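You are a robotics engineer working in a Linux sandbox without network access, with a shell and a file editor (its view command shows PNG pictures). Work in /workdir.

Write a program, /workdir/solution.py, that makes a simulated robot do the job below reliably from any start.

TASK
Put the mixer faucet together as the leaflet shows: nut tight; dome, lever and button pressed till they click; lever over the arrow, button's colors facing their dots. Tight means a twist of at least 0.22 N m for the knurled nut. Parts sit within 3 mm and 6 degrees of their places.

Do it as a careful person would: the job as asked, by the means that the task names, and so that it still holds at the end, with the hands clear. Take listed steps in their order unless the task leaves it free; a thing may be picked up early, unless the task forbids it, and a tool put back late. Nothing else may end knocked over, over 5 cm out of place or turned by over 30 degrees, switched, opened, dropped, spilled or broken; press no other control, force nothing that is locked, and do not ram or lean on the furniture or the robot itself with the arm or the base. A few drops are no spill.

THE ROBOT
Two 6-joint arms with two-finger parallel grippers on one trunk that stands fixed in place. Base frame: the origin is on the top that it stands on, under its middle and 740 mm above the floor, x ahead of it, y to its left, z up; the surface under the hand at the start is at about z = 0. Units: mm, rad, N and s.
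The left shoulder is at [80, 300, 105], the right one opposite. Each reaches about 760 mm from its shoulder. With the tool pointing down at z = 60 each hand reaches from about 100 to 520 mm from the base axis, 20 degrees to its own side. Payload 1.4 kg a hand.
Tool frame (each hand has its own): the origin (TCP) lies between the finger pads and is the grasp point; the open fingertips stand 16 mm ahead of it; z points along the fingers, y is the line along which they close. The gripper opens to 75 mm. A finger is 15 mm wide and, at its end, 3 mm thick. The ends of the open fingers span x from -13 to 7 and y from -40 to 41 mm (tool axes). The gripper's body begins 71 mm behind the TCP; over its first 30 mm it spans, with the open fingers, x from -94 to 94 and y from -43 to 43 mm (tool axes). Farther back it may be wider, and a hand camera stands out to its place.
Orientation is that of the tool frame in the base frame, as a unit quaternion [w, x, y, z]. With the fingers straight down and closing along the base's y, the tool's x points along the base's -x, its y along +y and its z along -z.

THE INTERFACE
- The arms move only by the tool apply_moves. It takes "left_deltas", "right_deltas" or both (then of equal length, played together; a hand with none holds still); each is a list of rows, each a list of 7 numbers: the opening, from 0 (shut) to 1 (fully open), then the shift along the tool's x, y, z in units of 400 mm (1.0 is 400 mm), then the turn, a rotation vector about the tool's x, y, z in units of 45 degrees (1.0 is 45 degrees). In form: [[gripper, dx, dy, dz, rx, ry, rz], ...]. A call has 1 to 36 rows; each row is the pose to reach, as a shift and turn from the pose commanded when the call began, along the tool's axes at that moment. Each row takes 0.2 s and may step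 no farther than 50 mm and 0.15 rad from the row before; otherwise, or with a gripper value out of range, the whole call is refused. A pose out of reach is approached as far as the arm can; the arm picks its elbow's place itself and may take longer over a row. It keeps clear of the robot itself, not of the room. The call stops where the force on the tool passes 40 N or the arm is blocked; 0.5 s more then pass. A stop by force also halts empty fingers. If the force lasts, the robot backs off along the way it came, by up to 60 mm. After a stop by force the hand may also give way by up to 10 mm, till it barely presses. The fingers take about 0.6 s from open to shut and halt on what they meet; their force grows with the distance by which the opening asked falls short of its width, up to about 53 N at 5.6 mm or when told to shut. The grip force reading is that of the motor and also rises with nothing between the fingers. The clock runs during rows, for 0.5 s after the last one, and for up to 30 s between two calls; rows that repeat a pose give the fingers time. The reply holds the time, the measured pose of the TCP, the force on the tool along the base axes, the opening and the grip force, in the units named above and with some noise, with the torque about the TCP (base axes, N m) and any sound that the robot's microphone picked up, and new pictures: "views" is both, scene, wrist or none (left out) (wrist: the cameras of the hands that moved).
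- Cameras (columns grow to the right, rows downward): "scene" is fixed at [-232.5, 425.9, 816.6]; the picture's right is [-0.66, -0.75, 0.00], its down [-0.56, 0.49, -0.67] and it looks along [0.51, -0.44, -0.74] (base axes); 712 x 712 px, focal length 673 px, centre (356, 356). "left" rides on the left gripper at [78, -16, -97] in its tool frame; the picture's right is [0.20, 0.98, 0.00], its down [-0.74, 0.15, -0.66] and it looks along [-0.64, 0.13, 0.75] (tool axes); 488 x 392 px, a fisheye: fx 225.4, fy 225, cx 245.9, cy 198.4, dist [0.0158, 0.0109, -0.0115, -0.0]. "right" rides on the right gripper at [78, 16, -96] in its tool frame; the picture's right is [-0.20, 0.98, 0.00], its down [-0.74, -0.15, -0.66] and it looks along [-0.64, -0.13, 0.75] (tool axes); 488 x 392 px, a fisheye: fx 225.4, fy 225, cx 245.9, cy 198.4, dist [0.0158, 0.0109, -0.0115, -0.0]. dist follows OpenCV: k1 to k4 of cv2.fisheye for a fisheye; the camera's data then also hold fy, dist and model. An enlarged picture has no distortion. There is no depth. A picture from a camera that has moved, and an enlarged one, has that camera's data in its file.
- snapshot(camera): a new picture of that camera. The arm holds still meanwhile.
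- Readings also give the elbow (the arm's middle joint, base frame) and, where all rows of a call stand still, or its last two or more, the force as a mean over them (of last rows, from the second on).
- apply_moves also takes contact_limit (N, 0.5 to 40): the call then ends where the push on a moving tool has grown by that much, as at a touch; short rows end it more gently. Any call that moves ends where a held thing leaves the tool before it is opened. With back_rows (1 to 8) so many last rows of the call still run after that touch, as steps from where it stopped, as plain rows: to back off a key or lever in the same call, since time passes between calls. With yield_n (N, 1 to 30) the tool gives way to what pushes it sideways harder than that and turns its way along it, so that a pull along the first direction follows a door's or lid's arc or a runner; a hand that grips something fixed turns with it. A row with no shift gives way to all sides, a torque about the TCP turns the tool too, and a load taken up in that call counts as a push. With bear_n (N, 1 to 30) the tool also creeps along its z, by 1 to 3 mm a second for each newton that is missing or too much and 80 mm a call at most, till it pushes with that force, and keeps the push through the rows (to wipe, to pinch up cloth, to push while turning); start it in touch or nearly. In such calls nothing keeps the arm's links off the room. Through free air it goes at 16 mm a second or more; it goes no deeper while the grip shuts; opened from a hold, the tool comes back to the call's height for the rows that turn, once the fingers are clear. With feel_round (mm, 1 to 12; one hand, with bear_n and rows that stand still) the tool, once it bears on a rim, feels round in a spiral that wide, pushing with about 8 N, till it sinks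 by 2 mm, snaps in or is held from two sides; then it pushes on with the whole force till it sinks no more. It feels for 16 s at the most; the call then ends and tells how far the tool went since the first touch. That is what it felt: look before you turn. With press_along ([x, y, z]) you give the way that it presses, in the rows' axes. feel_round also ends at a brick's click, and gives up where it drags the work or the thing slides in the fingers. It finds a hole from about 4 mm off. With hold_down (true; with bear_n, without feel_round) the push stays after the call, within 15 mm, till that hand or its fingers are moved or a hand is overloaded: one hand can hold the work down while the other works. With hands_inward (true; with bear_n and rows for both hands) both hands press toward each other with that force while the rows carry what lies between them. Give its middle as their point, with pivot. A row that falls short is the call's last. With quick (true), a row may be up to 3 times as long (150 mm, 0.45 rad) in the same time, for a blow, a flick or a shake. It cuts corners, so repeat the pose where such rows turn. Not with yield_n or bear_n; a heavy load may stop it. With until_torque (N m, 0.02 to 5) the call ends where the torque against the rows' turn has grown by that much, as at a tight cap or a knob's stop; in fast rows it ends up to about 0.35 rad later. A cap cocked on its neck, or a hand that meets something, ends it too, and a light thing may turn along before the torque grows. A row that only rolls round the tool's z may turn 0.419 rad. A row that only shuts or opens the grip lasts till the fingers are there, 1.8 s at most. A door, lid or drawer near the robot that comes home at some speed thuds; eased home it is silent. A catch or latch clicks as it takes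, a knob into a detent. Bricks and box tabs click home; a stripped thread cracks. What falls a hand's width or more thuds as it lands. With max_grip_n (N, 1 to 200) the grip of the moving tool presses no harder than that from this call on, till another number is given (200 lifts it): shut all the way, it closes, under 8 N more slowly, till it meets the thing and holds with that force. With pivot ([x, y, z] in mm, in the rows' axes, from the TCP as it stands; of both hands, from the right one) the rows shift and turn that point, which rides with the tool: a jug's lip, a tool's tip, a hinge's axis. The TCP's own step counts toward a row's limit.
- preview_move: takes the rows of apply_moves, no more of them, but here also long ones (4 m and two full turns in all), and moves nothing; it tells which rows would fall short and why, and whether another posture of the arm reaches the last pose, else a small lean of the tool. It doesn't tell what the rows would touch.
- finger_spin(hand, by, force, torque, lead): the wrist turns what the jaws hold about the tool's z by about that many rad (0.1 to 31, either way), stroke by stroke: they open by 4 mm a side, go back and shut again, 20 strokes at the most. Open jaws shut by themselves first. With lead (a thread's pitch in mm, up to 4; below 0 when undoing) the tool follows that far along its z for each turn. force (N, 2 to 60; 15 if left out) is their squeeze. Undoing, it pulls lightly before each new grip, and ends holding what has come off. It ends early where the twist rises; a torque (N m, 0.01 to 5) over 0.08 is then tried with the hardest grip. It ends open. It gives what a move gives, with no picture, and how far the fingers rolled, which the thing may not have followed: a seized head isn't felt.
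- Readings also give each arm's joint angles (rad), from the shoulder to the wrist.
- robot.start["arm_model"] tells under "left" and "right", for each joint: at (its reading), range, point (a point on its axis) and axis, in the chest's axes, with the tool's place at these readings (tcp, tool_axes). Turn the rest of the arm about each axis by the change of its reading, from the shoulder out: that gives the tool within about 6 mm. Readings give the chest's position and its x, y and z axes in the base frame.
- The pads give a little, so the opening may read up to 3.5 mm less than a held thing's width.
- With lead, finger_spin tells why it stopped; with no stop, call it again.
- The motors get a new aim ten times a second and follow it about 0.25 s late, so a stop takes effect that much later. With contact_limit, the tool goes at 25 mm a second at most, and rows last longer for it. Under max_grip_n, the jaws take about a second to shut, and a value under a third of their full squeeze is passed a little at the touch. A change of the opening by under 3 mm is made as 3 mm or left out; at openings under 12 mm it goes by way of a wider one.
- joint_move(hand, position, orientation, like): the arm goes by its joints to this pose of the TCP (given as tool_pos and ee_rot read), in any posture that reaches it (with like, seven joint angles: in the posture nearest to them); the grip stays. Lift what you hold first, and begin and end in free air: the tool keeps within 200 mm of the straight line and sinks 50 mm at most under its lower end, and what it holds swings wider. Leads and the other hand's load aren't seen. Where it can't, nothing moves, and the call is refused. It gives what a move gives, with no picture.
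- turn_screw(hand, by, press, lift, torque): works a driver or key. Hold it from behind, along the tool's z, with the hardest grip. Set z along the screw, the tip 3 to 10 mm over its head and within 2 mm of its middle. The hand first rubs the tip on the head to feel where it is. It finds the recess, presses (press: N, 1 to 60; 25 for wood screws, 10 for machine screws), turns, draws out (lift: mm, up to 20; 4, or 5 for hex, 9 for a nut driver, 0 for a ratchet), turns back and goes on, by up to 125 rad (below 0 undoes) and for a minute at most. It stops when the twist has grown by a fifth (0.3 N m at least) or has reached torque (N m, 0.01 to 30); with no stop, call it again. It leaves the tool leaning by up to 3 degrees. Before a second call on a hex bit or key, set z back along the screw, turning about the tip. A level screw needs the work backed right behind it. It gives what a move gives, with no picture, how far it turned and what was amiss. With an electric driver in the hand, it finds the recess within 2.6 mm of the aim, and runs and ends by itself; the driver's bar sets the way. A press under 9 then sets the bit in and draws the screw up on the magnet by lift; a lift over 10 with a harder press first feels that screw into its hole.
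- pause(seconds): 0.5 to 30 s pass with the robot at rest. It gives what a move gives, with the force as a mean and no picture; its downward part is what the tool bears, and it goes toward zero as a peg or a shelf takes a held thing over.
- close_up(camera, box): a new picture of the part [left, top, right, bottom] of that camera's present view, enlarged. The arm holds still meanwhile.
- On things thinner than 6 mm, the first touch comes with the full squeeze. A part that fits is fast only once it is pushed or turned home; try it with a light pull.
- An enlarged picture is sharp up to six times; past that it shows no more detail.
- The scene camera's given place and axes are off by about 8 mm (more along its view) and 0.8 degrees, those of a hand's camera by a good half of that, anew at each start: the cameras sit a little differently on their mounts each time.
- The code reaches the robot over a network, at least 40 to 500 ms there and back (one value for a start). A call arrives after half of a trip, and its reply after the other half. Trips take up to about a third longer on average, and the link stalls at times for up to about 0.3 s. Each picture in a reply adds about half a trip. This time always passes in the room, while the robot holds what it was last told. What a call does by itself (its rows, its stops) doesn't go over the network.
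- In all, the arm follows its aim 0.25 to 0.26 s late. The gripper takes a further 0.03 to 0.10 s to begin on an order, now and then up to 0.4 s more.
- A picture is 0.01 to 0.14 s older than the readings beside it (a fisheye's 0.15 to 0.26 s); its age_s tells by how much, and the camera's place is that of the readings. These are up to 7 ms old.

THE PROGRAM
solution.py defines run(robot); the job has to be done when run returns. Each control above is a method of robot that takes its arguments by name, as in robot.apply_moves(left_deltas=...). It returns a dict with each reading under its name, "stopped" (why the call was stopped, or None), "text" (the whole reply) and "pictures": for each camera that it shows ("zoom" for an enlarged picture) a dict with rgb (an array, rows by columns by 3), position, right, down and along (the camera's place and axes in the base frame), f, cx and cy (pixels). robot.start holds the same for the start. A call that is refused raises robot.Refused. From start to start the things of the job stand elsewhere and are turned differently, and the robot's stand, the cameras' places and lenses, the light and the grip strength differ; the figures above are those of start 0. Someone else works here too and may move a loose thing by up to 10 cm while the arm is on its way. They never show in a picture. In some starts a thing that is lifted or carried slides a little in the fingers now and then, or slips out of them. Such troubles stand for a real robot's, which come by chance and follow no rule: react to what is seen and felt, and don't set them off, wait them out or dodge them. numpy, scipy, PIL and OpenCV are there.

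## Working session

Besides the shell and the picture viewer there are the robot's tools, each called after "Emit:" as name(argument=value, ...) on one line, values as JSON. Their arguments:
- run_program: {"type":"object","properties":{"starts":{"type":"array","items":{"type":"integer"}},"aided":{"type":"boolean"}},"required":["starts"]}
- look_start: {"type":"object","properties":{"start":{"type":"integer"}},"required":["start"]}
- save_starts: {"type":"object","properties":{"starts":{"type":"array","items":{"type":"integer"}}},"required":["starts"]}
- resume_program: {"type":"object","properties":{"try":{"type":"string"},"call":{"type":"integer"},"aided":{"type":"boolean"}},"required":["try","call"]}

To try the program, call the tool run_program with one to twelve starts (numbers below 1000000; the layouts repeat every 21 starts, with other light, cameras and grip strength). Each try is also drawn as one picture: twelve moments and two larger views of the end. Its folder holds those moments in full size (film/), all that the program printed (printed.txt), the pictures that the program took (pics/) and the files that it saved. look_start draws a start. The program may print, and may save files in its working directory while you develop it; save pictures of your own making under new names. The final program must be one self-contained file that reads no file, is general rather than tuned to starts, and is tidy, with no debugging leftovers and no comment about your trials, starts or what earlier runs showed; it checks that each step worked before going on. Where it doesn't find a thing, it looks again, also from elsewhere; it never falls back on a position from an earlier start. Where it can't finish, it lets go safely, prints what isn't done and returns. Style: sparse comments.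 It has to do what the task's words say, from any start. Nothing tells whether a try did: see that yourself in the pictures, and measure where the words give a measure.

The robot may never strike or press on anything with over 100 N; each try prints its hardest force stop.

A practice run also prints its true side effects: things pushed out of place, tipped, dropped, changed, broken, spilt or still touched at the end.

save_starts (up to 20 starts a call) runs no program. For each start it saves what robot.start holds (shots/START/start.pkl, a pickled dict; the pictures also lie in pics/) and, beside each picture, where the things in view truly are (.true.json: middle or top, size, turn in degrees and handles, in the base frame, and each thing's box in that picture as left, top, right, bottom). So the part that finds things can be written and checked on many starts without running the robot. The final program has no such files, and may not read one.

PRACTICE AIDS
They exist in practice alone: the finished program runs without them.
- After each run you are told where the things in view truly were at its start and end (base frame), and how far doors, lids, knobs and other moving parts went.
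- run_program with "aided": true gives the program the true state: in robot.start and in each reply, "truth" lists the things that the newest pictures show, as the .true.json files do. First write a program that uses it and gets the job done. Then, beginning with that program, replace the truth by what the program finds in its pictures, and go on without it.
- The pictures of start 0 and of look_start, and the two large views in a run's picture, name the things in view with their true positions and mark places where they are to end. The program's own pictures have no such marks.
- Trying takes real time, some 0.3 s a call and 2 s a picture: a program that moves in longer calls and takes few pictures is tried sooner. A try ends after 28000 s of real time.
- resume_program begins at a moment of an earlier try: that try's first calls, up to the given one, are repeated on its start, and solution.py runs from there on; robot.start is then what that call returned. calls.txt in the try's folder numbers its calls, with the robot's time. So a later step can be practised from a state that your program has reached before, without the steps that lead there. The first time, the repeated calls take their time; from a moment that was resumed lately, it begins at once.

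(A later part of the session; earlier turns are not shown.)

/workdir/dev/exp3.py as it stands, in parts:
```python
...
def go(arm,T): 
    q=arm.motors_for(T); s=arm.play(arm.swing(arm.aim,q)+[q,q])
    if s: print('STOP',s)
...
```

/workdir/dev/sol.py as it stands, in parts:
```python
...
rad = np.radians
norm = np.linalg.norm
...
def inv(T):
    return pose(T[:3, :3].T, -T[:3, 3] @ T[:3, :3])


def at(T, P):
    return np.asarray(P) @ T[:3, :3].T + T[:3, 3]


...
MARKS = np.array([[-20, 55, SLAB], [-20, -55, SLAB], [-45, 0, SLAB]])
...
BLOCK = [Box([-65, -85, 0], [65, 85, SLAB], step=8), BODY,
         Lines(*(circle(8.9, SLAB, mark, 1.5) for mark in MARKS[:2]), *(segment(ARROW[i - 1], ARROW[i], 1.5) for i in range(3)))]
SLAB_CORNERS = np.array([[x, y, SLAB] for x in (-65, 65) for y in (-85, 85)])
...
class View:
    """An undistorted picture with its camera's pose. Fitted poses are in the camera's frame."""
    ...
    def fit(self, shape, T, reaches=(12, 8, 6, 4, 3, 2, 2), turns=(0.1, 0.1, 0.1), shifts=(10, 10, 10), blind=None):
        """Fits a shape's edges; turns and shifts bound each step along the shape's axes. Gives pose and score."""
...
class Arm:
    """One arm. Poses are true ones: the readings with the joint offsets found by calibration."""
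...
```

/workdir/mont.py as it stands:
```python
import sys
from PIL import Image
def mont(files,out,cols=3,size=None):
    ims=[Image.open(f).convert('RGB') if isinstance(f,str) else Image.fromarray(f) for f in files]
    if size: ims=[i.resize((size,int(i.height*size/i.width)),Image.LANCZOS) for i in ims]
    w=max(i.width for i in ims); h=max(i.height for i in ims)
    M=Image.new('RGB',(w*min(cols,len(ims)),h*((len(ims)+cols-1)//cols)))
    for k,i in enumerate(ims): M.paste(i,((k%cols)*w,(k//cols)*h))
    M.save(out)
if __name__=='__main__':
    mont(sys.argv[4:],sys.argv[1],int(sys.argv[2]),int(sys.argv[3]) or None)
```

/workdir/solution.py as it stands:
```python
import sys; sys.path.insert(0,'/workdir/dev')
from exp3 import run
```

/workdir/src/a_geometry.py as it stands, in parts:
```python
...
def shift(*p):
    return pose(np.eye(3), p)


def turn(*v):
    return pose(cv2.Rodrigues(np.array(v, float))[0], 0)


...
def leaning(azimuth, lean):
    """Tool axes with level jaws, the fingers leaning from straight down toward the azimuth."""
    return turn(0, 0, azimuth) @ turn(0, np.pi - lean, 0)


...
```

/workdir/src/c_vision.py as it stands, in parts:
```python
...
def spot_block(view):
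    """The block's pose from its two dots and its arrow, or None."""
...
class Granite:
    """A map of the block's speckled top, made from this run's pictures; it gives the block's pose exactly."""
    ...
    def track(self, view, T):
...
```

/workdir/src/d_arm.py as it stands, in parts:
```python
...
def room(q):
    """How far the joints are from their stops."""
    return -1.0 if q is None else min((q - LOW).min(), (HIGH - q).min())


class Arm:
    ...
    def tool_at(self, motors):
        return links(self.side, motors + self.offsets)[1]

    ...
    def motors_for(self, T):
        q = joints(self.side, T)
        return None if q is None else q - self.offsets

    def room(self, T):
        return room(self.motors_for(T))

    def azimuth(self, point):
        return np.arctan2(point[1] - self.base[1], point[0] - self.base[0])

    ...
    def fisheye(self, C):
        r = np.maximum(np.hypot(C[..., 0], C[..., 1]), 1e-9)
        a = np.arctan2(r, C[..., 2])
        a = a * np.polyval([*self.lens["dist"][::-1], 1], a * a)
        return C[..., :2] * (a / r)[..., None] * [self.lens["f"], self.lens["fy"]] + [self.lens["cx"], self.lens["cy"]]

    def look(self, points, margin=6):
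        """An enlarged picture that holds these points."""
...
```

```bash
cd /workdir/dev; cat > ds.py <<'E'
from sol import *
import pickle,sys
sys.path.insert(0,'/workdir')
from mont import mont
np.set_printoptions(precision=2,suppress=True,linewidth=170)
def load(s): return pickle.load(open(f'/workdir/runs/006_start{s}/log.pkl','rb'))
def mk(d,cam=None):
    v=View(d,d['camera'] if cam is None else cam); v.motors=d.get('motors'); return v
E
python3 -c "
from ds import *
for s in (4,9):
    D=load(s)
    for i,o in enumerate(D['out']): print(i,o[0],o[1],o[2]['rgb'].shape,round(o[2]['f']),end=' | ')
    print()
    for t in D['truth']: print(t)
    ims=[o[2]['rgb'] for o in D['out']]
    mont(ims[:25],f'../pics/d{s}a.png',5,330); mont(ims[25:],f'../pics/d{s}b.png',7,280)
"; cat ../runs/006_start4/printed.txt | head -70
```

```text
0 block scene (712, 712, 3) 3103 | 1 foot ring scene (712, 712, 3) 11162 | 2 foot ring left (488, 488, 3) 731 | 3 foot ring left (488, 488, 3) 786 | 4 foot ring left (488, 488, 3) 622 | 5 foot ring left (488, 488, 3) 815 | 6 foot ring left (488, 488, 3) 908 | 7 glide ring scene (712, 712, 3) 11534 | 8 glide ring left (488, 488, 3) 822 | 9 glide ring left (488, 488, 3) 885 | 10 glide ring left (488, 488, 3) 1185 | 11 glide ring left (488, 488, 3) 1100 | 12 glide ring left (488, 488, 3) 1266 | 13 glide ring scene (712, 712, 3) 11534 | 14 glide ring left (488, 488, 3) 810 | 15 glide ring left (488, 488, 3) 875 | 16 glide ring left (488, 488, 3) 1175 | 17 glide ring left (488, 488, 3) 860 | 18 glide ring left (488, 488, 3) 1103 | 19 swivel spout scene (712, 712, 3) 4353 | 20 swivel spout left (488, 488, 3) 201 | 21 swivel spout left (488, 488, 3) 212 | 22 swivel spout left (488, 488, 3) 196 | 23 swivel spout left (488, 488, 3) 213 | 24 swivel spout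 left (488, 488, 3) 354 | 25 valve cartridge scene (712, 712, 3) 7362 | 26 valve cartridge right (488, 488, 3) 773 | 27 valve cartridge right (488, 488, 3) 660 | 28 valve cartridge right (488, 488, 3) 731 | 29 valve cartridge right (488, 488, 3) 681 | 30 valve cartridge right (488, 488, 3) 608 | 31 knurled nut scene (712, 712, 3) 10177 | 32 knurled nut right (488, 488, 3) 866 | 33 knurled nut right (488, 488, 3) 1285 | 34 knurled nut right (488, 488, 3) 917 | 35 knurled nut right (488, 488, 3) 1352 | 36 knurled nut right (488, 488, 3) 1123 | 37 dome cover right (488, 488, 3) 885 | 38 dome cover right (488, 488, 3) 915 | 39 dome cover right (488, 488, 3) 1428 | 40 dome cover right (488, 488, 3) 1126 | 41 dome cover right (488, 488, 3) 1153 | 42 faucet lever scene (712, 712, 3) 5283 | 43 faucet lever right (488, 488, 3) 534 | 44 faucet lever right (488, 488, 3) 422 | 45 faucet lever right (488, 488, 3) 498 | 46 faucet lever right (488, 488, 3) 694 | 47 faucet lever right (488, 488, 3) 531 | 48 hot and cold button scene (712, 712, 3) 11534 | 49 hot and cold button right (488, 488, 3) 1722 | 50 hot and cold button right (488, 488, 3) 1820 | 51 hot and cold button right (488, 488, 3) 1820 | 52 hot and cold button right (488, 488, 3) 1820 | 53 hot and cold button right (488, 488, 3) 1384 | 54 finger right (488, 488, 3) 557 | 55 finger right (488, 488, 3) 557 | 56 finger right (488, 488, 3) 557 | 57 hand scene (712, 712, 3) 2292 | 58 hand scene (712, 712, 3) 2330 | 59 hand scene (712, 712, 3) 2307 | 
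{'name': 'foot ring', 'centre': [177.0, 396.0, 6.0], 'size': [56.0, 56.0, 11.0], 'yaw': 97.0, 'tilt': 0, 'foot_top_z': [0.0, 11.0]}
{'name': 'glide ring', 'centre': [294.0, 435.0, 15.0], 'size': [50.0, 50.0, 4.0], 'yaw': -92.0, 'tilt': 0, 'foot_top_z': [13.0, 17.0]}
{'name': 'glide ring', 'centre': [292.0, 347.0, 15.0], 'size': [50.0, 50.0, 4.0], 'yaw': -92.0, 'tilt': 0, 'foot_top_z': [13.0, 17.0]}
{'name': 'swivel spout', 'centre': [376.0, 360.0, 57.0], 'size': [51.0, 170.0, 106.0], 'yaw': 178.0, 'tilt': 0, 'foot_top_z': [4.0, 110.0]}
{'name': 'valve cartridge', 'centre': [333.0, -116.0, 42.0], 'size': [35.0, 39.0, 76.0], 'yaw': -146.0, 'tilt': 0, 'foot_top_z': [4.0, 80.0]}
{'name': 'knurled nut', 'centre': [363.0, -198.0, 18.0], 'size': [52.0, 52.0, 27.0], 'yaw': -87.0, 'tilt': 0, 'foot_top_z': [4.0, 31.0]}
{'name': 'dome cover', 'centre': [368.0, -286.0, 13.0], 'size': [52.0, 52.0, 18.0], 'yaw': -87.0, 'tilt': 0, 'foot_top_z': [4.0, 22.0]}
{'name': 'faucet lever', 'centre': [235.0, -137.0, 12.0], 'size': [34.0, 109.0, 30.0], 'yaw': -125.0, 'tilt': 17, 'foot_top_z': [-18.0, 42.0]}
{'name': 'hot and cold button', 'centre': [111.0, -180.0, 7.0], 'size': [15.0, 15.0, 13.0], 'yaw': 58.0, 'tilt': 0, 'foot_top_z': [0.0, 13.0]}
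{'name': 'parts tray', 'centre': [334.0, 346.0, 37.0], 'size': [270.0, 170.0, 74.0], 'yaw': -92.0, 'tilt': 0, 'foot_top_z': [0.0, 74.0]}
{'name': 'parts tray', 'centre': [321.0, -201.0, 11.0], 'size': [270.0, 170.0, 23.0], 'yaw': -87.0, 'tilt': 0, 'foot_top_z': [0.0, 23.0]}
{'name': 'leaflet', 'centre': [542.0, 150.0, 133.0], 'size': [420.0, 193.0, 265.0], 'yaw': -90.0, 'tilt': 0, 'foot_top_z': [0.0, 265.0]}
{'name': 'faucet block', 'centre': [315.0, 87.0, 61.0], 'size': [170.0, 130.0, 121.0], 'yaw': -90.0, 'tilt': 0, 'foot_top_z': [0.0, 121.0]}
0 block scene (712, 712, 3) 3159 | 1 foot ring scene (712, 712, 3) 8581 | 2 foot ring left (488, 488, 3) 778 | 3 foot ring left (488, 488, 3) 831 | 4 foot ring left (488, 488, 3) 694 | 5 foot ring left (488, 488, 3) 630 | 6 foot ring left (488, 488, 3) 752 | 7 glide ring scene (712, 712, 3) 8581 | 8 glide ring left (488, 488, 3) 760 | 9 glide ring left (488, 488, 3) 1180 | 10 glide ring left (488, 488, 3) 768 | 11 glide ring left (488, 488, 3) 920 | 12 glide ring left (488, 488, 3) 960 | 13 glide ring scene (712, 712, 3) 8581 | 14 glide ring left (488, 488, 3) 738 | 15 glide ring left (488, 488, 3) 1055 | 16 glide ring left (488, 488, 3) 1120 | 17 glide ring left (488, 488, 3) 907 | 18 glide ring left (488, 488, 3) 960 | 19 swivel spout scene (712, 712, 3) 3871 | 20 swivel spout left (488, 488, 3) 208 | 21 swivel spout left (488, 488, 3) 416 | 22 swivel spout left (488, 488, 3) 340 | 23 swivel spout left (488, 488, 3) 357 | 24 swivel spout left (488, 488, 3) 518 | 25 valve cartridge scene (712, 712, 3) 8581 | 26 valve cartridge right (488, 488, 3) 545 | 27 valve cartridge right (488, 488, 3) 920 | 28 valve cartridge right (488, 488, 3) 1084 | 29 valve cartridge right (488, 488, 3) 728 | 30 valve cartridge right (488, 488, 3) 593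 | 31 knurled nut scene (712, 712, 3) 8581 | 32 knurled nut right (488, 488, 3) 833 | 33 knurled nut right (488, 488, 3) 1262 | 34 knurled nut right (488, 488, 3) 979 | 35 knurled nut right (488, 488, 3) 1136 | 36 knurled nut right (488, 488, 3) 974 | 37 dome cover scene (712, 712, 3) 8581 | 38 dome cover right (488, 488, 3) 1327 | 39 dome cover right (488, 488, 3) 1264 | 40 dome cover right (488, 488, 3) 1208 | 41 dome cover right (488, 488, 3) 1343 | 42 dome cover right (488, 488, 3) 793 | 43 faucet lever scene (712, 712, 3) 6774 | 44 faucet lever right (488, 488, 3) 488 | 45 faucet lever right (488, 488, 3) 664 | 46 faucet lever right (488, 488, 3) 705 | 47 faucet lever right (488, 488, 3) 674 | 48 faucet lever right (488, 488, 3) 220 | 49 hot and cold button scene (712, 712, 3) 8581 | 50 hot and cold button right (488, 488, 3) 1671 | 51 hot and cold button right (488, 488, 3) 1493 | 52 hot and cold button right (488, 488, 3) 1820 | 53 hot and cold button right (488, 488, 3) 1396 | 54 hot and cold button right (488, 488, 3) 1820 | 55 finger right (488, 488, 3) 592 | 56 finger right (488, 488, 3) 592 | 57 finger right (488, 488, 3) 592 | 58 hand scene (712, 712, 3) 2627 | 59 hand scene (712, 712, 3) 2640 | 60 hand scene (712, 712, 3) 2600 | 
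{'name': 'foot ring', 'centre': [225.0, 356.0, 6.0], 'size': [56.0, 56.0, 11.0], 'yaw': 55.0, 'tilt': 0, 'foot_top_z': [0.0, 11.0]}
{'name': 'glide ring', 'centre': [278.0, 260.0, 15.0], 'size': [50.0, 50.0, 4.0], 'yaw': -90.0, 'tilt': 0, 'foot_top_z': [13.0, 17.0]}
{'name': 'glide ring', 'centre': [278.0, 172.0, 15.0], 'size': [50.0, 50.0, 4.0], 'yaw': -90.0, 'tilt': 0, 'foot_top_z': [13.0, 17.0]}
{'name': 'swivel spout', 'centre': [364.0, 84.0, 31.0], 'size': [51.0, 170.0, 106.0], 'yaw': 1.0, 'tilt': 32, 'foot_top_z': [-60.0, 121.0]}
{'name': 'valve cartridge', 'centre': [337.0, -322.0, 42.0], 'size': [35.0, 39.0, 76.0], 'yaw': -162.0, 'tilt': 0, 'foot_top_z': [4.0, 80.0]}
{'name': 'knurled nut', 'centre': [362.0, -398.0, 18.0], 'size': [52.0, 52.0, 27.0], 'yaw': -90.0, 'tilt': 0, 'foot_top_z': [4.0, 31.0]}
{'name': 'dome cover', 'centre': [362.0, -486.0, 13.0], 'size': [52.0, 52.0, 18.0], 'yaw': -90.0, 'tilt': 0, 'foot_top_z': [4.0, 22.0]}
{'name': 'faucet lever', 'centre': [278.0, -451.0, 19.0], 'size': [34.0, 109.0, 30.0], 'yaw': 0.0, 'tilt': 0, 'foot_top_z': [4.0, 34.0]}
{'name': 'hot and cold button', 'centre': [198.0, -374.0, 7.0], 'size': [15.0, 15.0, 13.0], 'yaw': -87.0, 'tilt': 0, 'foot_top_z': [0.0, 13.0]}
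{'name': 'parts tray', 'centre': [320.0, 172.0, 37.0], 'size': [270.0, 170.0, 74.0], 'yaw': -90.0, 'tilt': 0, 'foot_top_z': [0.0, 74.0]}
{'name': 'parts tray', 'centre': [320.0, -398.0, 11.0], 'size': [270.0, 170.0, 23.0], 'yaw': -90.0, 'tilt': 0, 'foot_top_z': [0.0, 23.0]}
{'name': 'faucet block', 'centre': [315.0, -113.0, 61.0], 'size': [170.0, 130.0, 121.0], 'yaw': -90.0, 'tilt': 0, 'foot_top_z': [0.0, 121.0]}
[[  1.    -0.02   0.   327.63]
 [  0.02   1.     0.    93.5 ]
 [  0.     0.     1.     0.  ]
 [  0.     0.     0.     1.  ]]
left 218 0.77 [307.89  68.95   6.58]
left 218 0.73 [328.42  89.28   0.95]
left 218 0.77 [310.91  67.85   2.05]
no marks
left 218 0.81 [309.68  87.92   1.66]
left 218 0.77 [295.44  66.4    0.42]
left 218 0.77 [317.38  67.89  12.83]
left 218 0.81 [304.29  71.82  -0.01]
right 206 0.75 [324.65  79.46   3.08]
right 206 0.78 [322.64  80.15   8.29]
right 206 0.78 [327.43  80.28   9.64]
right 206 0.79 [322.73  75.17   0.83]
right 206 0.79 [324.63  82.49  -2.05]
right 206 0.81 [327.98  81.72  13.01]
right 206 0.78 [330.19  70.85  -4.91]
right 206 0.78 [330.68  76.46   7.2 ]
15 5.666018486022949 [314.47  95.64   0.  ] 1.5454317746562702
[-1.78  0.47  0.67  1.83  2.02  4.12] [ 72.48 -15.44 -95.94]
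[ 0.34  0.37  0.22 -1.44 -2.56 -1.43] [ 81.96  15.28 -95.18]
    [-0.18 -3.61  0.58] [-0.46  0.16 -0.28]
    [-1.28  2.64 -2.96] [ 0.57  0.19 -0.06]
    [-2.89 -6.4   0.3 ] [-0.84  0.91 -0.23]
    [-0.42  0.4  -1.64] [ 0.43 -0.22  0.22]
    [-1.32 -2.09  1.29] [-0.29  0.32 -0.08]
    [-2.21  3.49 -3.71] [0.56 0.26 0.  ]
    [-0.16  0.32 -0.49] [-0.02  0.15 -0.11]
    [-1.27  1.24 -0.42] [0.15 0.16 0.09]
    [ 0.93 -0.17  1.55] [-0.09 -0.1   0.18]
    [-0.59  0.79  1.92] [ 0.04 -0.15  0.03]
    [-1.46  0.55 -0.52] [ 0.21  0.26 -0.05]
    [ 0.44 -0.63 -1.97] [-0.02  0.05 -0.37]
    [1.02 0.67 2.19] [0.05 0.02 0.03]
    [-0.29 -0.19 -1.54] [-0.05  0.24 -0.15]
    [0.13 0.05 0.31] [-0.13  0.04  0.21]
[[  0.02   0.    -0.02  10.36]
 [  0.01  -0.01   0.02 -11.91]
 [ -0.01   0.    -0.    -5.32]
 [  0.     0.     0.     0.  ]]
STOP stopped in row 13 (right hand): the arm was blocked; the commanded pose is now the measured one
```

View /workdir/start0/pics/000_scene.png

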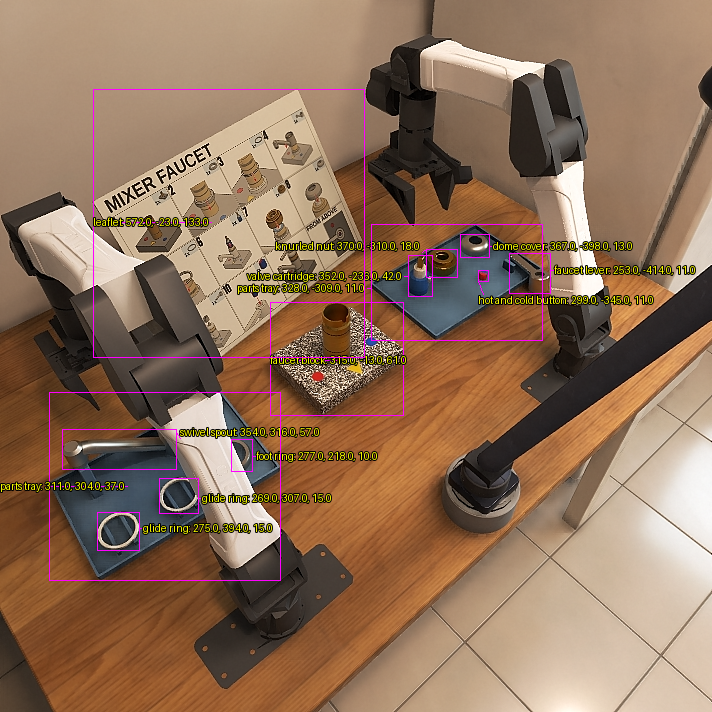

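View /workdir/pics/d4a.png

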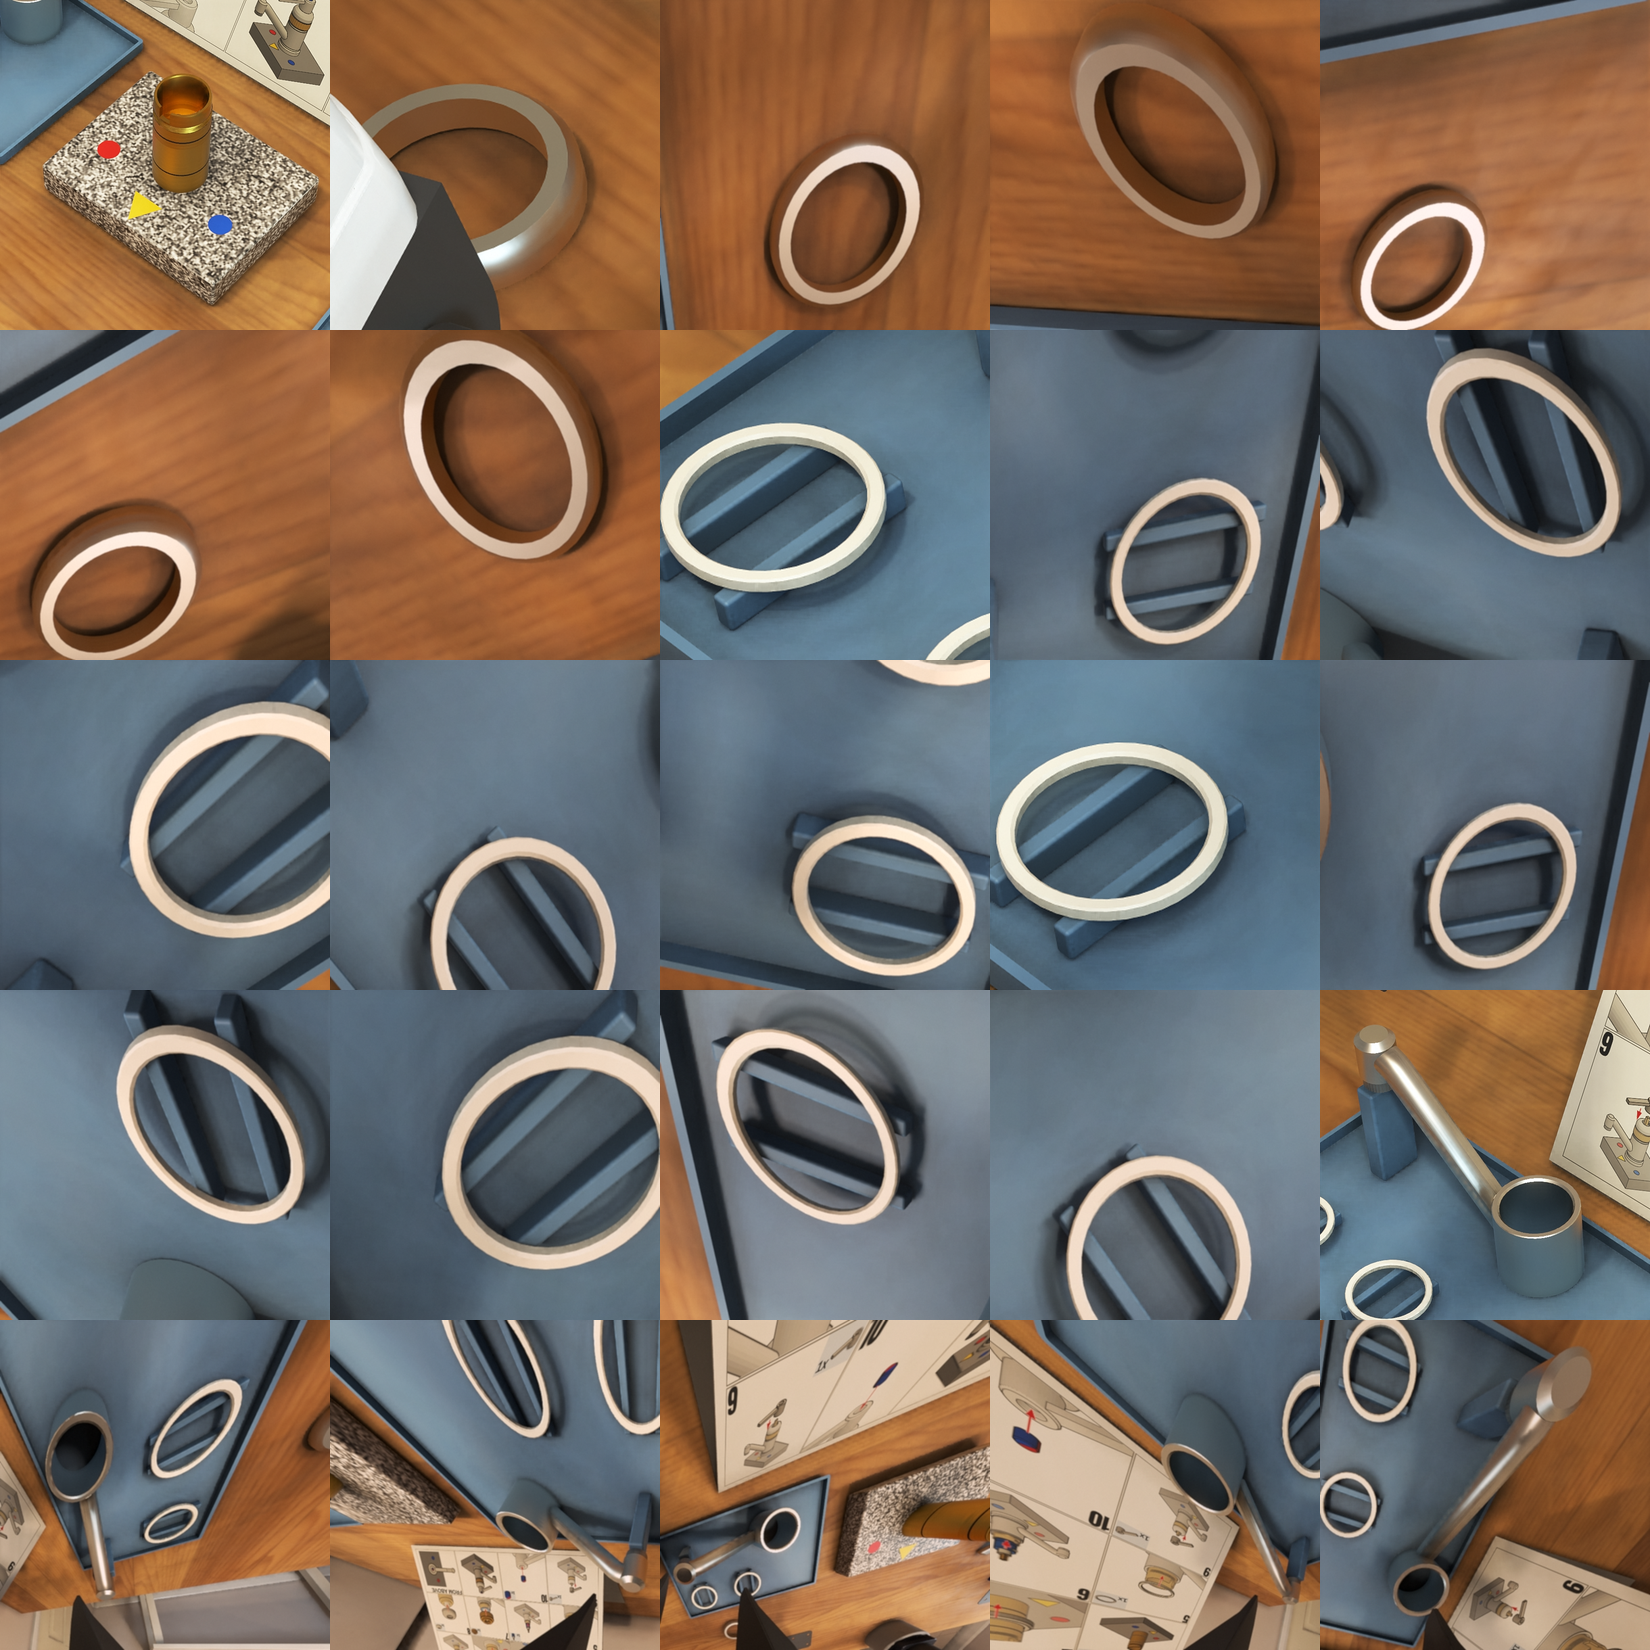

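View /workdir/pics/d4b.png

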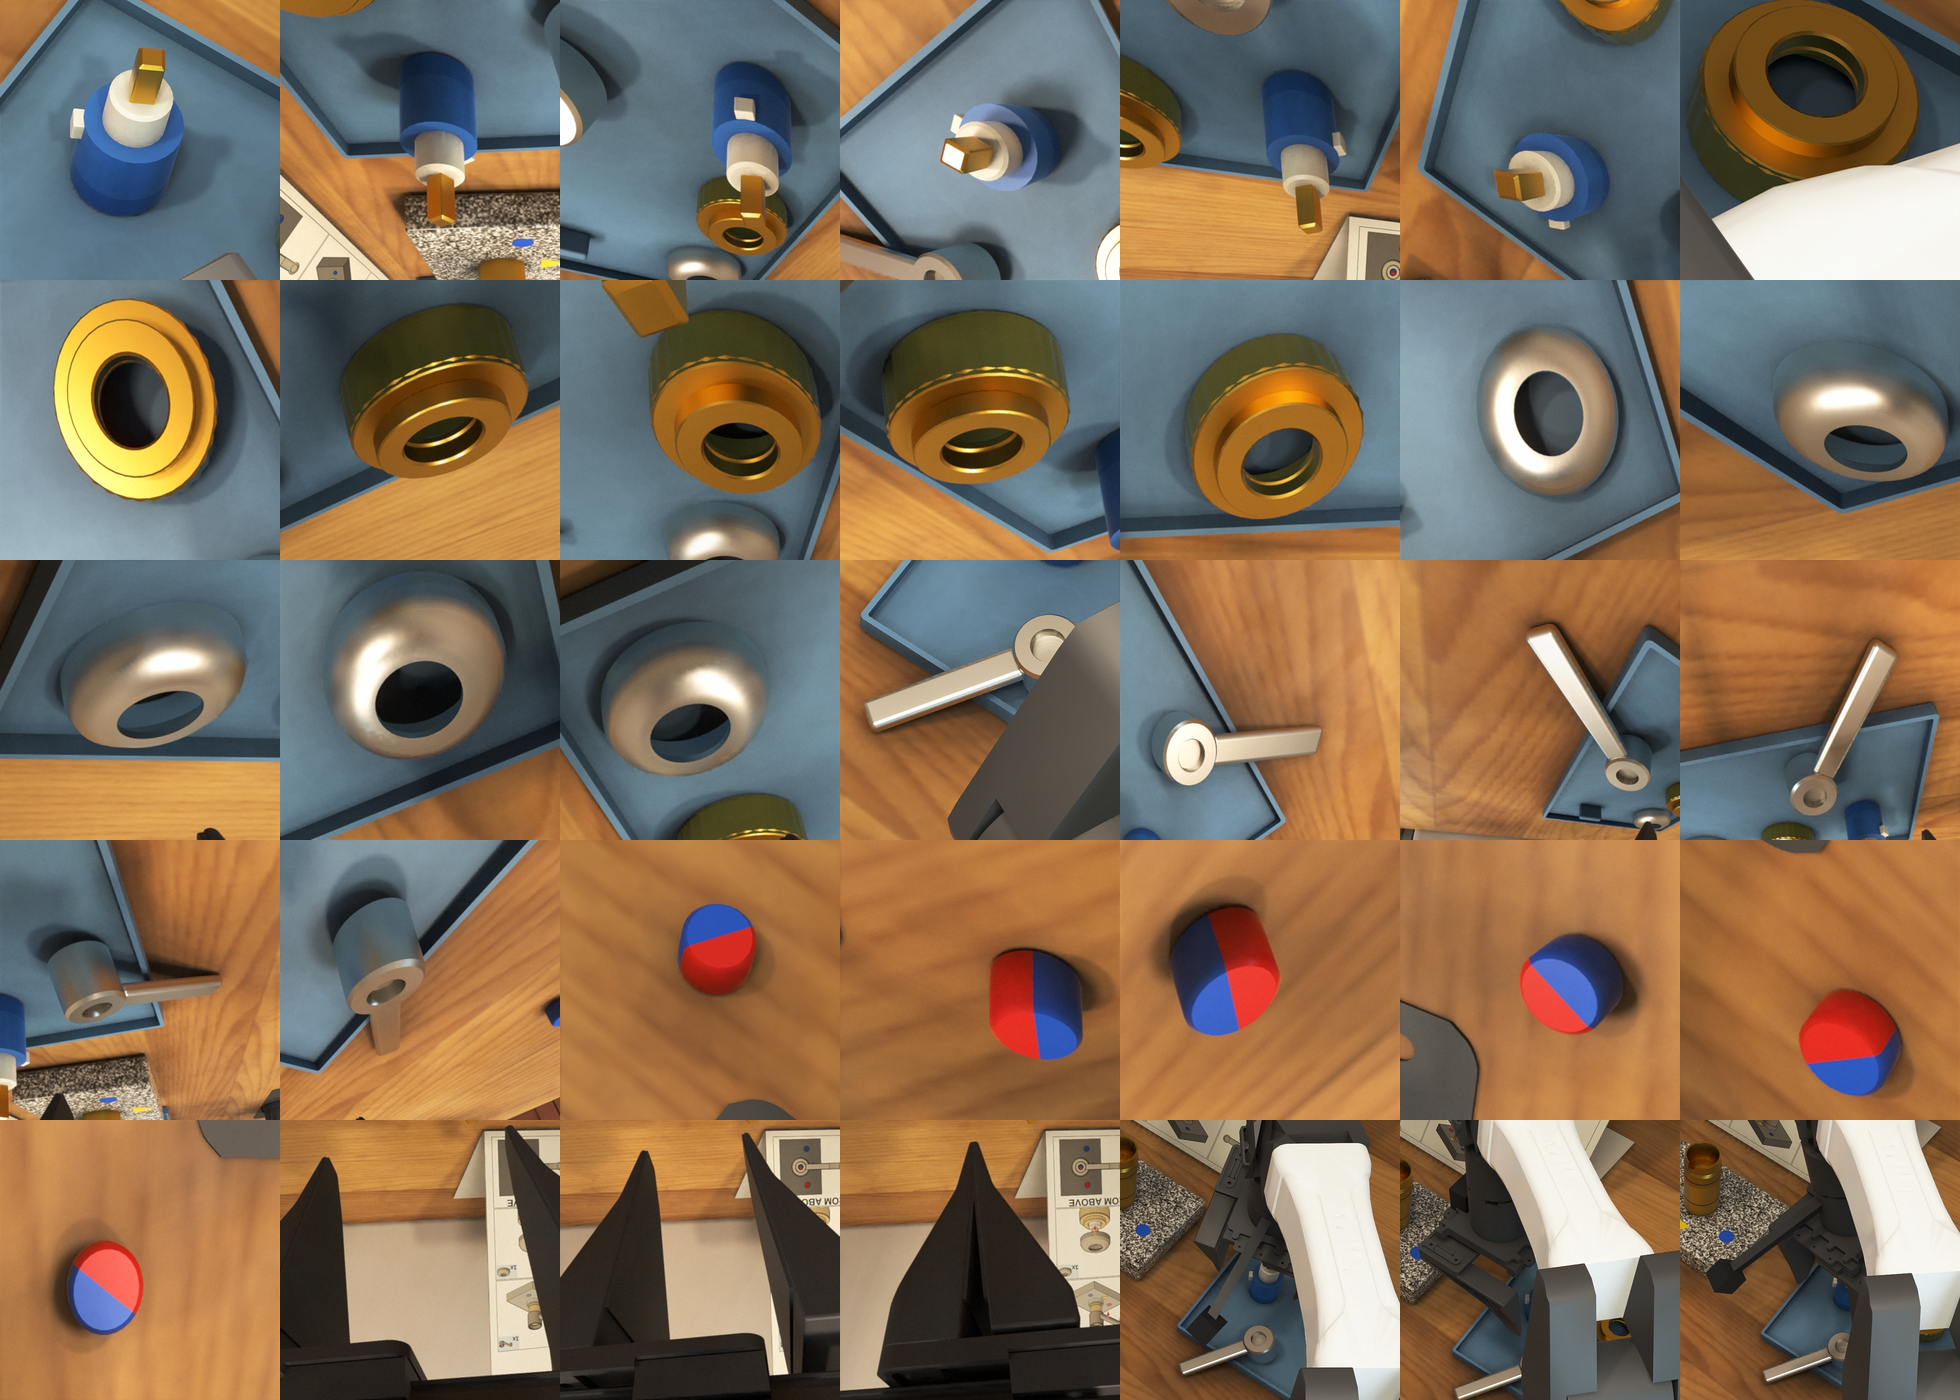

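```bash
cd /workdir/dev; cat cal2.py cal3.py cal4.py; sed -n 1,60p ../runs/006_start9/printed.txt
```

```text
from vis import *
import sys
def frames(side,q):
    s=1 if side=='left' else -1; P=[];A=[]
    R=rm([0,0,-s*q[0]]); p=np.array([60,300*s,105.]); P.append(p); A.append([0,0,-s]); p=p+R@[20,0,0]; P.append(p); A.append(R[:,1])
    R=R@rm([0,q[1],0]); p=p+R@[0,0,264]; P.append(p); A.append(R[:,1])
    R=R@rm([0,q[2]-np.pi/2,0]); p=p+R@[245,0,60]; P.append(p); A.append(R[:,1])
    R=R@rm([0,q[3]-np.pi/2,0]); p=p+R@[0,0,-74]; P.append(p); A.append(s*R[:,0])
    R=R@rm([s*(q[4]-np.pi/2),0,0]); P.append(p); A.append(s*R[:,2])
    return np.array(P),np.array(A)
def grav(side,q):
    P,A=frames(side,q); T=fk(side,q)
    ms=[(1,(P[1]+P[2])/2,1.2),(2,(P[2]+P[3])/2,0.9),(3,(P[3]+P[4])/2,0.4),(4,at(T,[-44,0,-140]),0.4),(5,at(T,[-35,0,-85]),0.6)]
    return np.array([sum(np.cross(c-P[j],[0,0,-9.81*m])@A[j] for k,c,m in ms if k>=j)/1000 for j in range(6)])
def data(run,B):
    out=pickle.load(open(f'cal_{run}.pkl','rb')); D={'left':[],'right':[]}
    for l,T,s in out:
        if s<0.45: continue
        h=l['h']; Tt=rd(l['reading'],h); q=ik(h,Tt[:3,3],Tt[:3,:3]); c=l['cmd'][h]
        D[h].append(dict(q=q,qc=ik(h,c[:3,3],c[:3,:3]),M=inv(Tt)@camT(l['z']),Tc=shift(*B)@inv(T),g=grav(h,q)))
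    return D
if __name__=='__main__':
  for run,B in (('004_start0',[315,-13,0]),('004_start18',[315,-113,0])):
    D=data(run,B)
    for h in D:
      for mode in (0,1,2,3):
        def res(x):
            R=[]
            for d in D[h]:
                q=d['q']+x[:6]
                if mode>=1: q=q+x[12:18]*d['g']
                if mode>=2: q=q+x[18:24]*np.sign(d['qc']-d['q'])
                if mode>=3: q=q+x[24:30]*(d['q']-[.7,0,1.6,1.2,1.57,0])
                T=fk(h,q)@d['M']@pose(rm(x[6:9]),x[9:12]); E=inv(T)@d['Tc']@shift(0,0,0)
                R.append(np.r_[E[:3,3],np.degrees(rv(E))*4])
            return np.r_[np.ravel(R),x[:6]/.05,x[6:9]/.008,x[9:12]/4,x[12:18]/.02,x[18:24]/.01,x[24:]/.03]
        r=least_squares(res,np.zeros(30),x_scale=[.01]*9+[1]*3+[.01]*18); x=r.x; R=r.fun[:-30].reshape(-1,6)
        print(run,h,mode,'rms',R[:,:3].std(0),R[:,3:].std(0)/4,'off',np.degrees(x[:6]),'mnt',np.degrees(x[6:9]),x[9:12])
        if mode: print('       comp',np.degrees(x[12:18]),'play',np.degrees(x[18:24]),'gain',x[24:]*100)
from cal1 import *
S=3.0; gx,gy=np.meshgrid(np.arange(-70,70,1/S),np.arange(-90,90,1/S),indexing='ij'); G=np.stack([gx,gy,30+0*gx],-1)
def rect(V,T,col=False):
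    uv=V.px(at(T,G)); ok=V.within(uv)&(abs(gx)<63)&(abs(gy)<83)
    e=inv(T)[:3,3]
    d=unit(e-G); tt=np.clip(-(G[...,0]*d[...,0]+G[...,1]*d[...,1])/(d[...,0]**2+d[...,1]**2),0,95/d[...,2])
    ok&=np.hypot(G[...,0]+tt*d[...,0],G[...,1]+tt*d[...,1])>24
    if col: return V.sample(uv,V.rgb),ok
    return V.sample(uv,V.rgb.astype(np.float32).mean(-1)),ok
def match(ref,rok,im,ok,s=12,w=18):
    A=[];B=[]
    for i in range(w+s,ref.shape[0]-w-s,20):
        for j in range(w+s,ref.shape[1]-w-s,20):
            if not(rok[i-w:i+w+1,j-w:j+w+1].all() and ok[i-w:i+w+1,j-w:j+w+1].all()): continue
            c=cv2.matchTemplate(im[i-w-s:i+w+s+1,j-w-s:j+w+s+1],ref[i-w:i+w+1,j-w:j+w+1],cv2.TM_CCOEFF_NORMED)
            a,b=np.unravel_index(c.argmax(),c.shape)
            if c[a,b]<0.6 or min(a,b)==0 or max(a,b)==2*s: continue
            da=.5*(c[a-1,b]-c[a+1,b])/(c[a-1,b]-2*c[a,b]+c[a+1,b]); db=.5*(c[a,b-1]-c[a,b+1])/(c[a,b-1]-2*c[a,b]+c[a,b+1])
            A.append(G[i,j]); B.append(G[i,j]+[(a-s+da)/S,(b-s+db)/S,0])
    return np.array(A),np.array(B)
if __name__=='__main__':
  runs=('004_start0','004_start18'); allv=[]
  for run in runs:
    for l,T,s in pickle.load(open(f'cal_{run}.pkl','rb')):
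        if s>0.45: allv.append([run,l,T,View(l['z'])])
  k=max(range(len(allv)),key=lambda i:allv[i][3].f/inv(allv[i][2])[2,3]*unit(inv(allv[i][2])[:3,3])[2]**3*rect(allv[i][3],allv[i][2])[1].mean()); print(k)
  ref,rok=rect(allv[k][3],allv[k][2])
  for it in range(3):
    obs=[]
    for v in allv:
        im,ok=rect(v[3],v[2]); A,B=match(ref,rok,im,ok,s=15 if it==0 else 6)
        obs.append((A,v[3].px(at(v[2],B))) if len(A)>25 else None)
    print([len(o[0]) if o else 0 for o in obs])
    def warp(A,h):
        w=1+h[2]*A[:,0]+h[3]*A[:,1]
        return np.c_[(A[:,0]*(1+h[0])+h[1]*A[:,1])/w,(A[:,1]*(1-h[0])+h[1]*A[:,0])/w,A[:,2]]
    def pnp(v,o,h):
        A=warp(o[0],h); mk=lambda x:v[2]@pose(rm(x[:3]),x[3:])
        r=least_squares(lambda x:(v[3].px(at(mk(x),A))-o[1]).ravel(),np.zeros(6),loss='soft_l1',f_scale=.3,x_scale=[.01]*3+[1]*3); return mk(r.x),r.fun
    h=least_squares(lambda h:np.concatenate([pnp(v,o,h)[1] for v,o in list(zip(allv,obs))[::3] if o]),np.zeros(4),x_scale=[.01,.01,1e-4,1e-4],diff_step=None,loss='soft_l1',f_scale=.3,max_nfev=6).x
    e=[]
    for v,o in zip(allv,obs):
        if o: v[2],f=pnp(v,o,h); e.append(np.median(abs(f)))
    print(h,np.median(e))
    R=[rect(v[3],v[2]) for v,o in zip(allv,obs) if o]
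    W=np.sum([r[1] for r in R],0); ref=(np.sum([r[0]*r[1] for r in R],0)/np.maximum(W,1)).astype(np.float32); rok=W>3
  R=[rect(v[3],v[2],True) for v,o in zip(allv,obs) if o]
  cv2.imwrite('../pics/m.png',cv2.resize(np.median([r[0] for r in R],0).astype(np.uint8)[...,::-1],None,fx=2,fy=2))
  pickle.dump(([(v[0],v[1],v[2]) for v,o in zip(allv,obs) if o],ref,rok),open('cal3.pkl','wb'))
from cal2 import *
allv,ref,rok=pickle.load(open('cal3.pkl','rb'))
Vs=[(View(l['z']),T) for run,l,T in allv]
def fitparams(make,x0,Vs,model,reaches=(4,3,2,1.5,1.5),minf=0):
    x=np.array(x0,float)
    for reach in reaches:
        Js=[];rs=[];ws=[]
        for V,T in Vs:
            eye=inv(T)[:3,3]; P,t=make(x,eye)
            Q=P[:,None]+unit(eye-P)[:,None]*RAY[:,None]; vis=~np.any([m.inside(Q).any(1) for m in model],0) if model else np.ones(len(P),bool)
            if not vis.any(): continue
            C,n,off,w=measure(V,T,P,t,max(reach,1.5)); u=V.px(C)
            J=np.stack([((V.px(at(T,make(x+np.eye(len(x))[k]*1e-4,eye)[0]))-u)*n).sum(1)/1e-4 for k in range(len(x))],1)
            Js.append(J);rs.append(off);ws.append(w*vis)
        J,r,w=np.vstack(Js),np.concatenate(rs),np.concatenate(ws); d=np.zeros(len(x))
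        for sc in (reach,reach/2,reach/3):
            W=w/(1+((r-J@d)/sc)**2)**2; d=np.linalg.solve((J.T*W)@J+1e-3*np.eye(len(x)),(J.T*W)@r)
        x+=d
    return x,np.median(abs(r-J@d)[w>0])
def circ(x,eye):
    a=np.linspace(0,2*np.pi,60,endpoint=False)
    return np.c_[x[2]+x[0]*np.cos(a),x[3]+x[0]*np.sin(a),x[1]+0*a],np.c_[-np.sin(a),np.cos(a),0*a]
if __name__=='__main__':
    BODY=Lathe([(20.3,30),(20.3,105),(19.3,117.5),(18,117.5),(18,80),(0,80),(0,30)],[0,1,2])
    for n,x0 in dict(red=[9,30,-19,55.5],blue=[9,30,-19,-55.5],top=[20,119,0,0],topin=[17.5,119,0,0],base=[21,30,0,0]).items():
        print(n,fitparams(circ,x0,Vs[::2],[BODY]))
    def tri(x,eye):
        Pp=np.c_[x[:6].reshape(3,2),[x[6]]*3]; return np.vstack([Pp[i-1]+(Pp[i]-Pp[i-1])*np.linspace(.15,.85,10)[:,None] for i in range(3)]),np.vstack([np.tile(unit(Pp[i]-Pp[i-1]),(10,1)) for i in range(3)])
    print(fitparams(tri,[-36,13,-36,-13,-61,0,30],Vs[::2],[BODY]))
    def sil(x,e):
        d=np.hypot(e[0]-x[1],e[1]-x[2]); a0=np.arctan2(e[1]-x[2],e[0]-x[1]); z=np.linspace(40,95,20)
        return np.vstack([np.c_[x[1]+x[0]*np.cos(a)+0*z,x[2]+x[0]*np.sin(a)+0*z,z] for a in (a0+np.arccos(x[0]/d),a0-np.arccos(x[0]/d))]),np.tile([0,0,1.],(40,1))
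    print('sil',fitparams(sil,[21,0,0],Vs[::2],[]))
    for run,B in (('004_start0',[315,-13,0]),('004_start18',[315,-113,0])):
      for h in ('left','right'):
        D=[]
        for r_,l,T in allv:
            if r_!=run or l['h']!=h: continue
            Tt=rd(l['reading'],h); q=ik(h,Tt[:3,3],Tt[:3,:3]); c=l['cmd'][h]; M=inv(Tt)@camT(l['z'])
            D.append(dict(q=q,qc=ik(h,c[:3,3],c[:3,:3]),M=M,Tc=shift(*B)@inv(T),g=grav(h,q)))
        for mode in (0,1,2):
          def res(x):
            R=[]
            for d in D:
                q=d['q']+x[:6]
                if mode>=1: q=q+x[12:18]*d['g']
                if mode>=2: q=q+x[18:24]*np.sign(d['qc']-d['q'])
                T=fk(h,q)@d['M']@pose(rm(x[6:9]),x[9:12]); E=inv(T)@pose(rm(x[24:27]),x[27:30])@d['Tc']
                R.append(np.r_[E[:3,3],np.degrees(rv(E))*4])
            return np.r_[np.ravel(R),x[:6]/.05,x[6:9]/.008,x[9:12]/4,x[12:18]/.02,x[18:24]/.01,x[24:27]/.001,x[27:]/1]
          r=least_squares(res,np.zeros(30),x_scale=[.01]*9+[1]*3+[.01]*15+[1]*3); x=r.x; R=r.fun[:-30].reshape(-1,6)
          print(run,h,mode,'rms',R[:,:3].std(0),R[:,3:].std(0)/4,'off',np.degrees(x[:6]),'mnt',np.degrees(x[6:9]),x[9:12],x[27:])
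          if mode: print('       comp',np.degrees(x[12:18]),'play',np.degrees(x[18:24]))
    def bx(x,e):
        C=np.array([[x[0],x[2]],[x[0],x[3]],[x[1],x[3]],[x[1],x[2]]]); C=np.c_[C,[x[4]]*4]
        return np.vstack([C[i-1]+(C[i]-C[i-1])*np.linspace(.1,.9,20)[:,None] for i in range(4)]),np.vstack([np.tile(unit(C[i]-C[i-1]),(20,1)) for i in range(4)])
    print('bottom',fitparams(bx,[-65,65,-85,85,-1.5],Vs,[Box([-64,-84,1],[64,84,30])]))
    print('top',fitparams(bx,[-65,65,-85,85,29.5],Vs,[BODY]))
[[   1.      0.      0.    326.83]
 [  -0.      1.      0.   -136.9 ]
 [   0.      0.      1.      0.  ]
 [   0.      0.      0.      1.  ]]
left 183 0.76 [ 318.03 -125.14   14.22]
left 183 0.69 [ 311.19 -146.96   20.03]
left 183 0.75 [ 310.36 -139.4    13.88]
left 183 0.76 [ 321.72 -120.47   13.28]
left 183 0.78 [ 321.41 -118.98    8.8 ]
left 183 0.8 [ 312.02 -122.12   12.63]
left 183 0.75 [ 304.17 -123.25    9.92]
left 183 0.76 [ 305.72 -128.28   16.13]
right 172 0.79 [ 318.18 -119.78   -3.88]
right 172 0.8 [ 314.73 -128.08   -8.79]
right 172 0.82 [ 321.82 -123.52    0.59]
right 172 0.82 [ 311.43 -106.71   -5.42]
right 172 0.75 [ 318.36 -116.75   -6.38]
right 172 0.78 [ 327.97 -120.82    1.48]
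right 172 0.83 [ 324.69 -125.41    0.24]
right 172 0.79 [ 334.22 -127.59    4.7 ]
16 5.735152959823608 [ 320.16 -108.      0.  ] 1.3541380450636051
[-1.56  0.35  0.42  1.97  0.54  2.28] [ 77.24 -19.57 -91.75]
[ 0.54 -0.23  0.61 -2.26 -1.87 -2.29] [ 84.15  16.21 -99.53]
    [-1.8  -0.96 -0.78] [ 0.01  0.09 -0.2 ]
    [-2.83 -1.19 -0.38] [-0.05  0.21 -0.35]
    [ 1.53 -0.79  5.39] [-0.1  -0.08 -0.08]
    [ 1.29  1.24 -0.3 ] [ 0.03 -0.06  0.47]
    [0.81 0.17 0.18] [-0.1   0.1   0.18]
    [-1.3  -0.12 -0.46] [-0.14  0.14  0.04]
    [ 0.58 -0.99  2.83] [ 0.14 -0.21 -0.26]
    [ 0.59 -0.58 -0.5 ] [0.01 0.11 0.17]
    [-1.13  1.29 -0.33] [0.15 0.09 0.21]
    [-0.59  0.86 -0.79] [-0.06  0.11  0.23]
    [0.47 2.06 1.01] [0.18 0.04 0.18]
    [-1.2  -1.11 -2.3 ] [-0.1   0.21 -0.13]
    [-1.15  0.13 -1.75] [-0.12  0.17 -0.02]
    [0.81 0.38 0.81] [ 0.04 -0.1  -0.1 ]
    [-0.12 -1.35  0.55] [-0.02  0.04 -0.15]
    [0.96 0.76 1.41] [ 0.11 -0.11  0.01]
[[  0.02  -0.01   0.01 -12.19]
 [ -0.01  -0.01   0.02   1.42]
 [ -0.01   0.    -0.    -5.71]
 [  0.     0.     0.     0.  ]]
```

```bash
cd /workdir/dev; cat > exp4.py <<'E'
from exp3 import *
def run(robot):
    arms=[Arm(robot,'left'),Arm(robot,'right')]
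    t=[t for t in robot.start['truth'] if t['name']=='faucet block'][0]; B=shift(t['centre'][0],t['centre'][1],0)
    S=[]; L=[]
    for arm in arms: go(arm,shift(300,400*arm.side,230)@leaning(0.5*arm.side,rad(25)))
    for arm in arms:
        home=arm.tool; rng=np.random.default_rng(0); az=arm.azimuth(B[:3,3]); C=[]
        for k in range(12000):
            T=shift(*(B[:3,3]+[rng.uniform(-190,50),arm.side*rng.uniform(-80,260),rng.uniform(165,300)]))@leaning(az+rng.uniform(-1.9,1.9),rng.uniform(-.7,.9))@turn(rng.uniform(-.6,.6),0,0)
            if arm.room(T)<0.08: continue
            cam=T@arm.mount; uv=arm.fisheye(at(inv(cam)@B,MARKS)); e=cam[:3,3]-B[:3,3]
            if (uv>[70,30]).all() and (uv<[420,150]).all() and e[2]>0.55*norm(e) and e[0]<-20 and cam[2,3]>180: C.append(arm.motors_for(T))
        C=np.array(C); ch=[int(np.argmin(norm(C-C.mean(0),axis=1)))]
        while len(ch)<44: ch.append(int(np.argmax(np.min([norm((C-C[i])*[2,2,2,2,1.5,1],axis=1) for i in ch],0))))
        o=[ch.pop(0)]
        while ch:
            i=min(ch,key=lambda i:abs(C[i]-C[o[-1]]).max()); ch.remove(i); o.append(i)
        for i in o:
            q0=arm.motors.copy()
            go(arm,arm.tool_at(C[i])); v=arm.look(at(B,SLAB_CORNERS),20); T=spot_block(v)
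            if T is None: print('no marks'); continue
            T,s=v.fit(BLOCK,T); S.append((arm,v,T)); v.extra=dict(q0=q0,qc=C[i],force=arm.force,torque=arm.reply[arm.name+'_wrist_torque'],M=arm.given_mount)
        go(arm,home)
    G=Granite([s[1] for s in S[::5]],[s[2] for s in S[::5]]); S=[(a,v,G.track(v,T)) for a,v,T in S]; S=[s for s in S if s[2] is not None]
    print(len(S))
    pickle.dump(dict(B=B,S=[dict(side=a.side,q=v.motors,T=T,**v.extra) for a,v,T in S]),open('log.pkl','wb'))
E
echo "import sys; sys.path.insert(0,'/workdir/dev')
from exp4 import run" > ../solution.py
```

```text
(no output)
```

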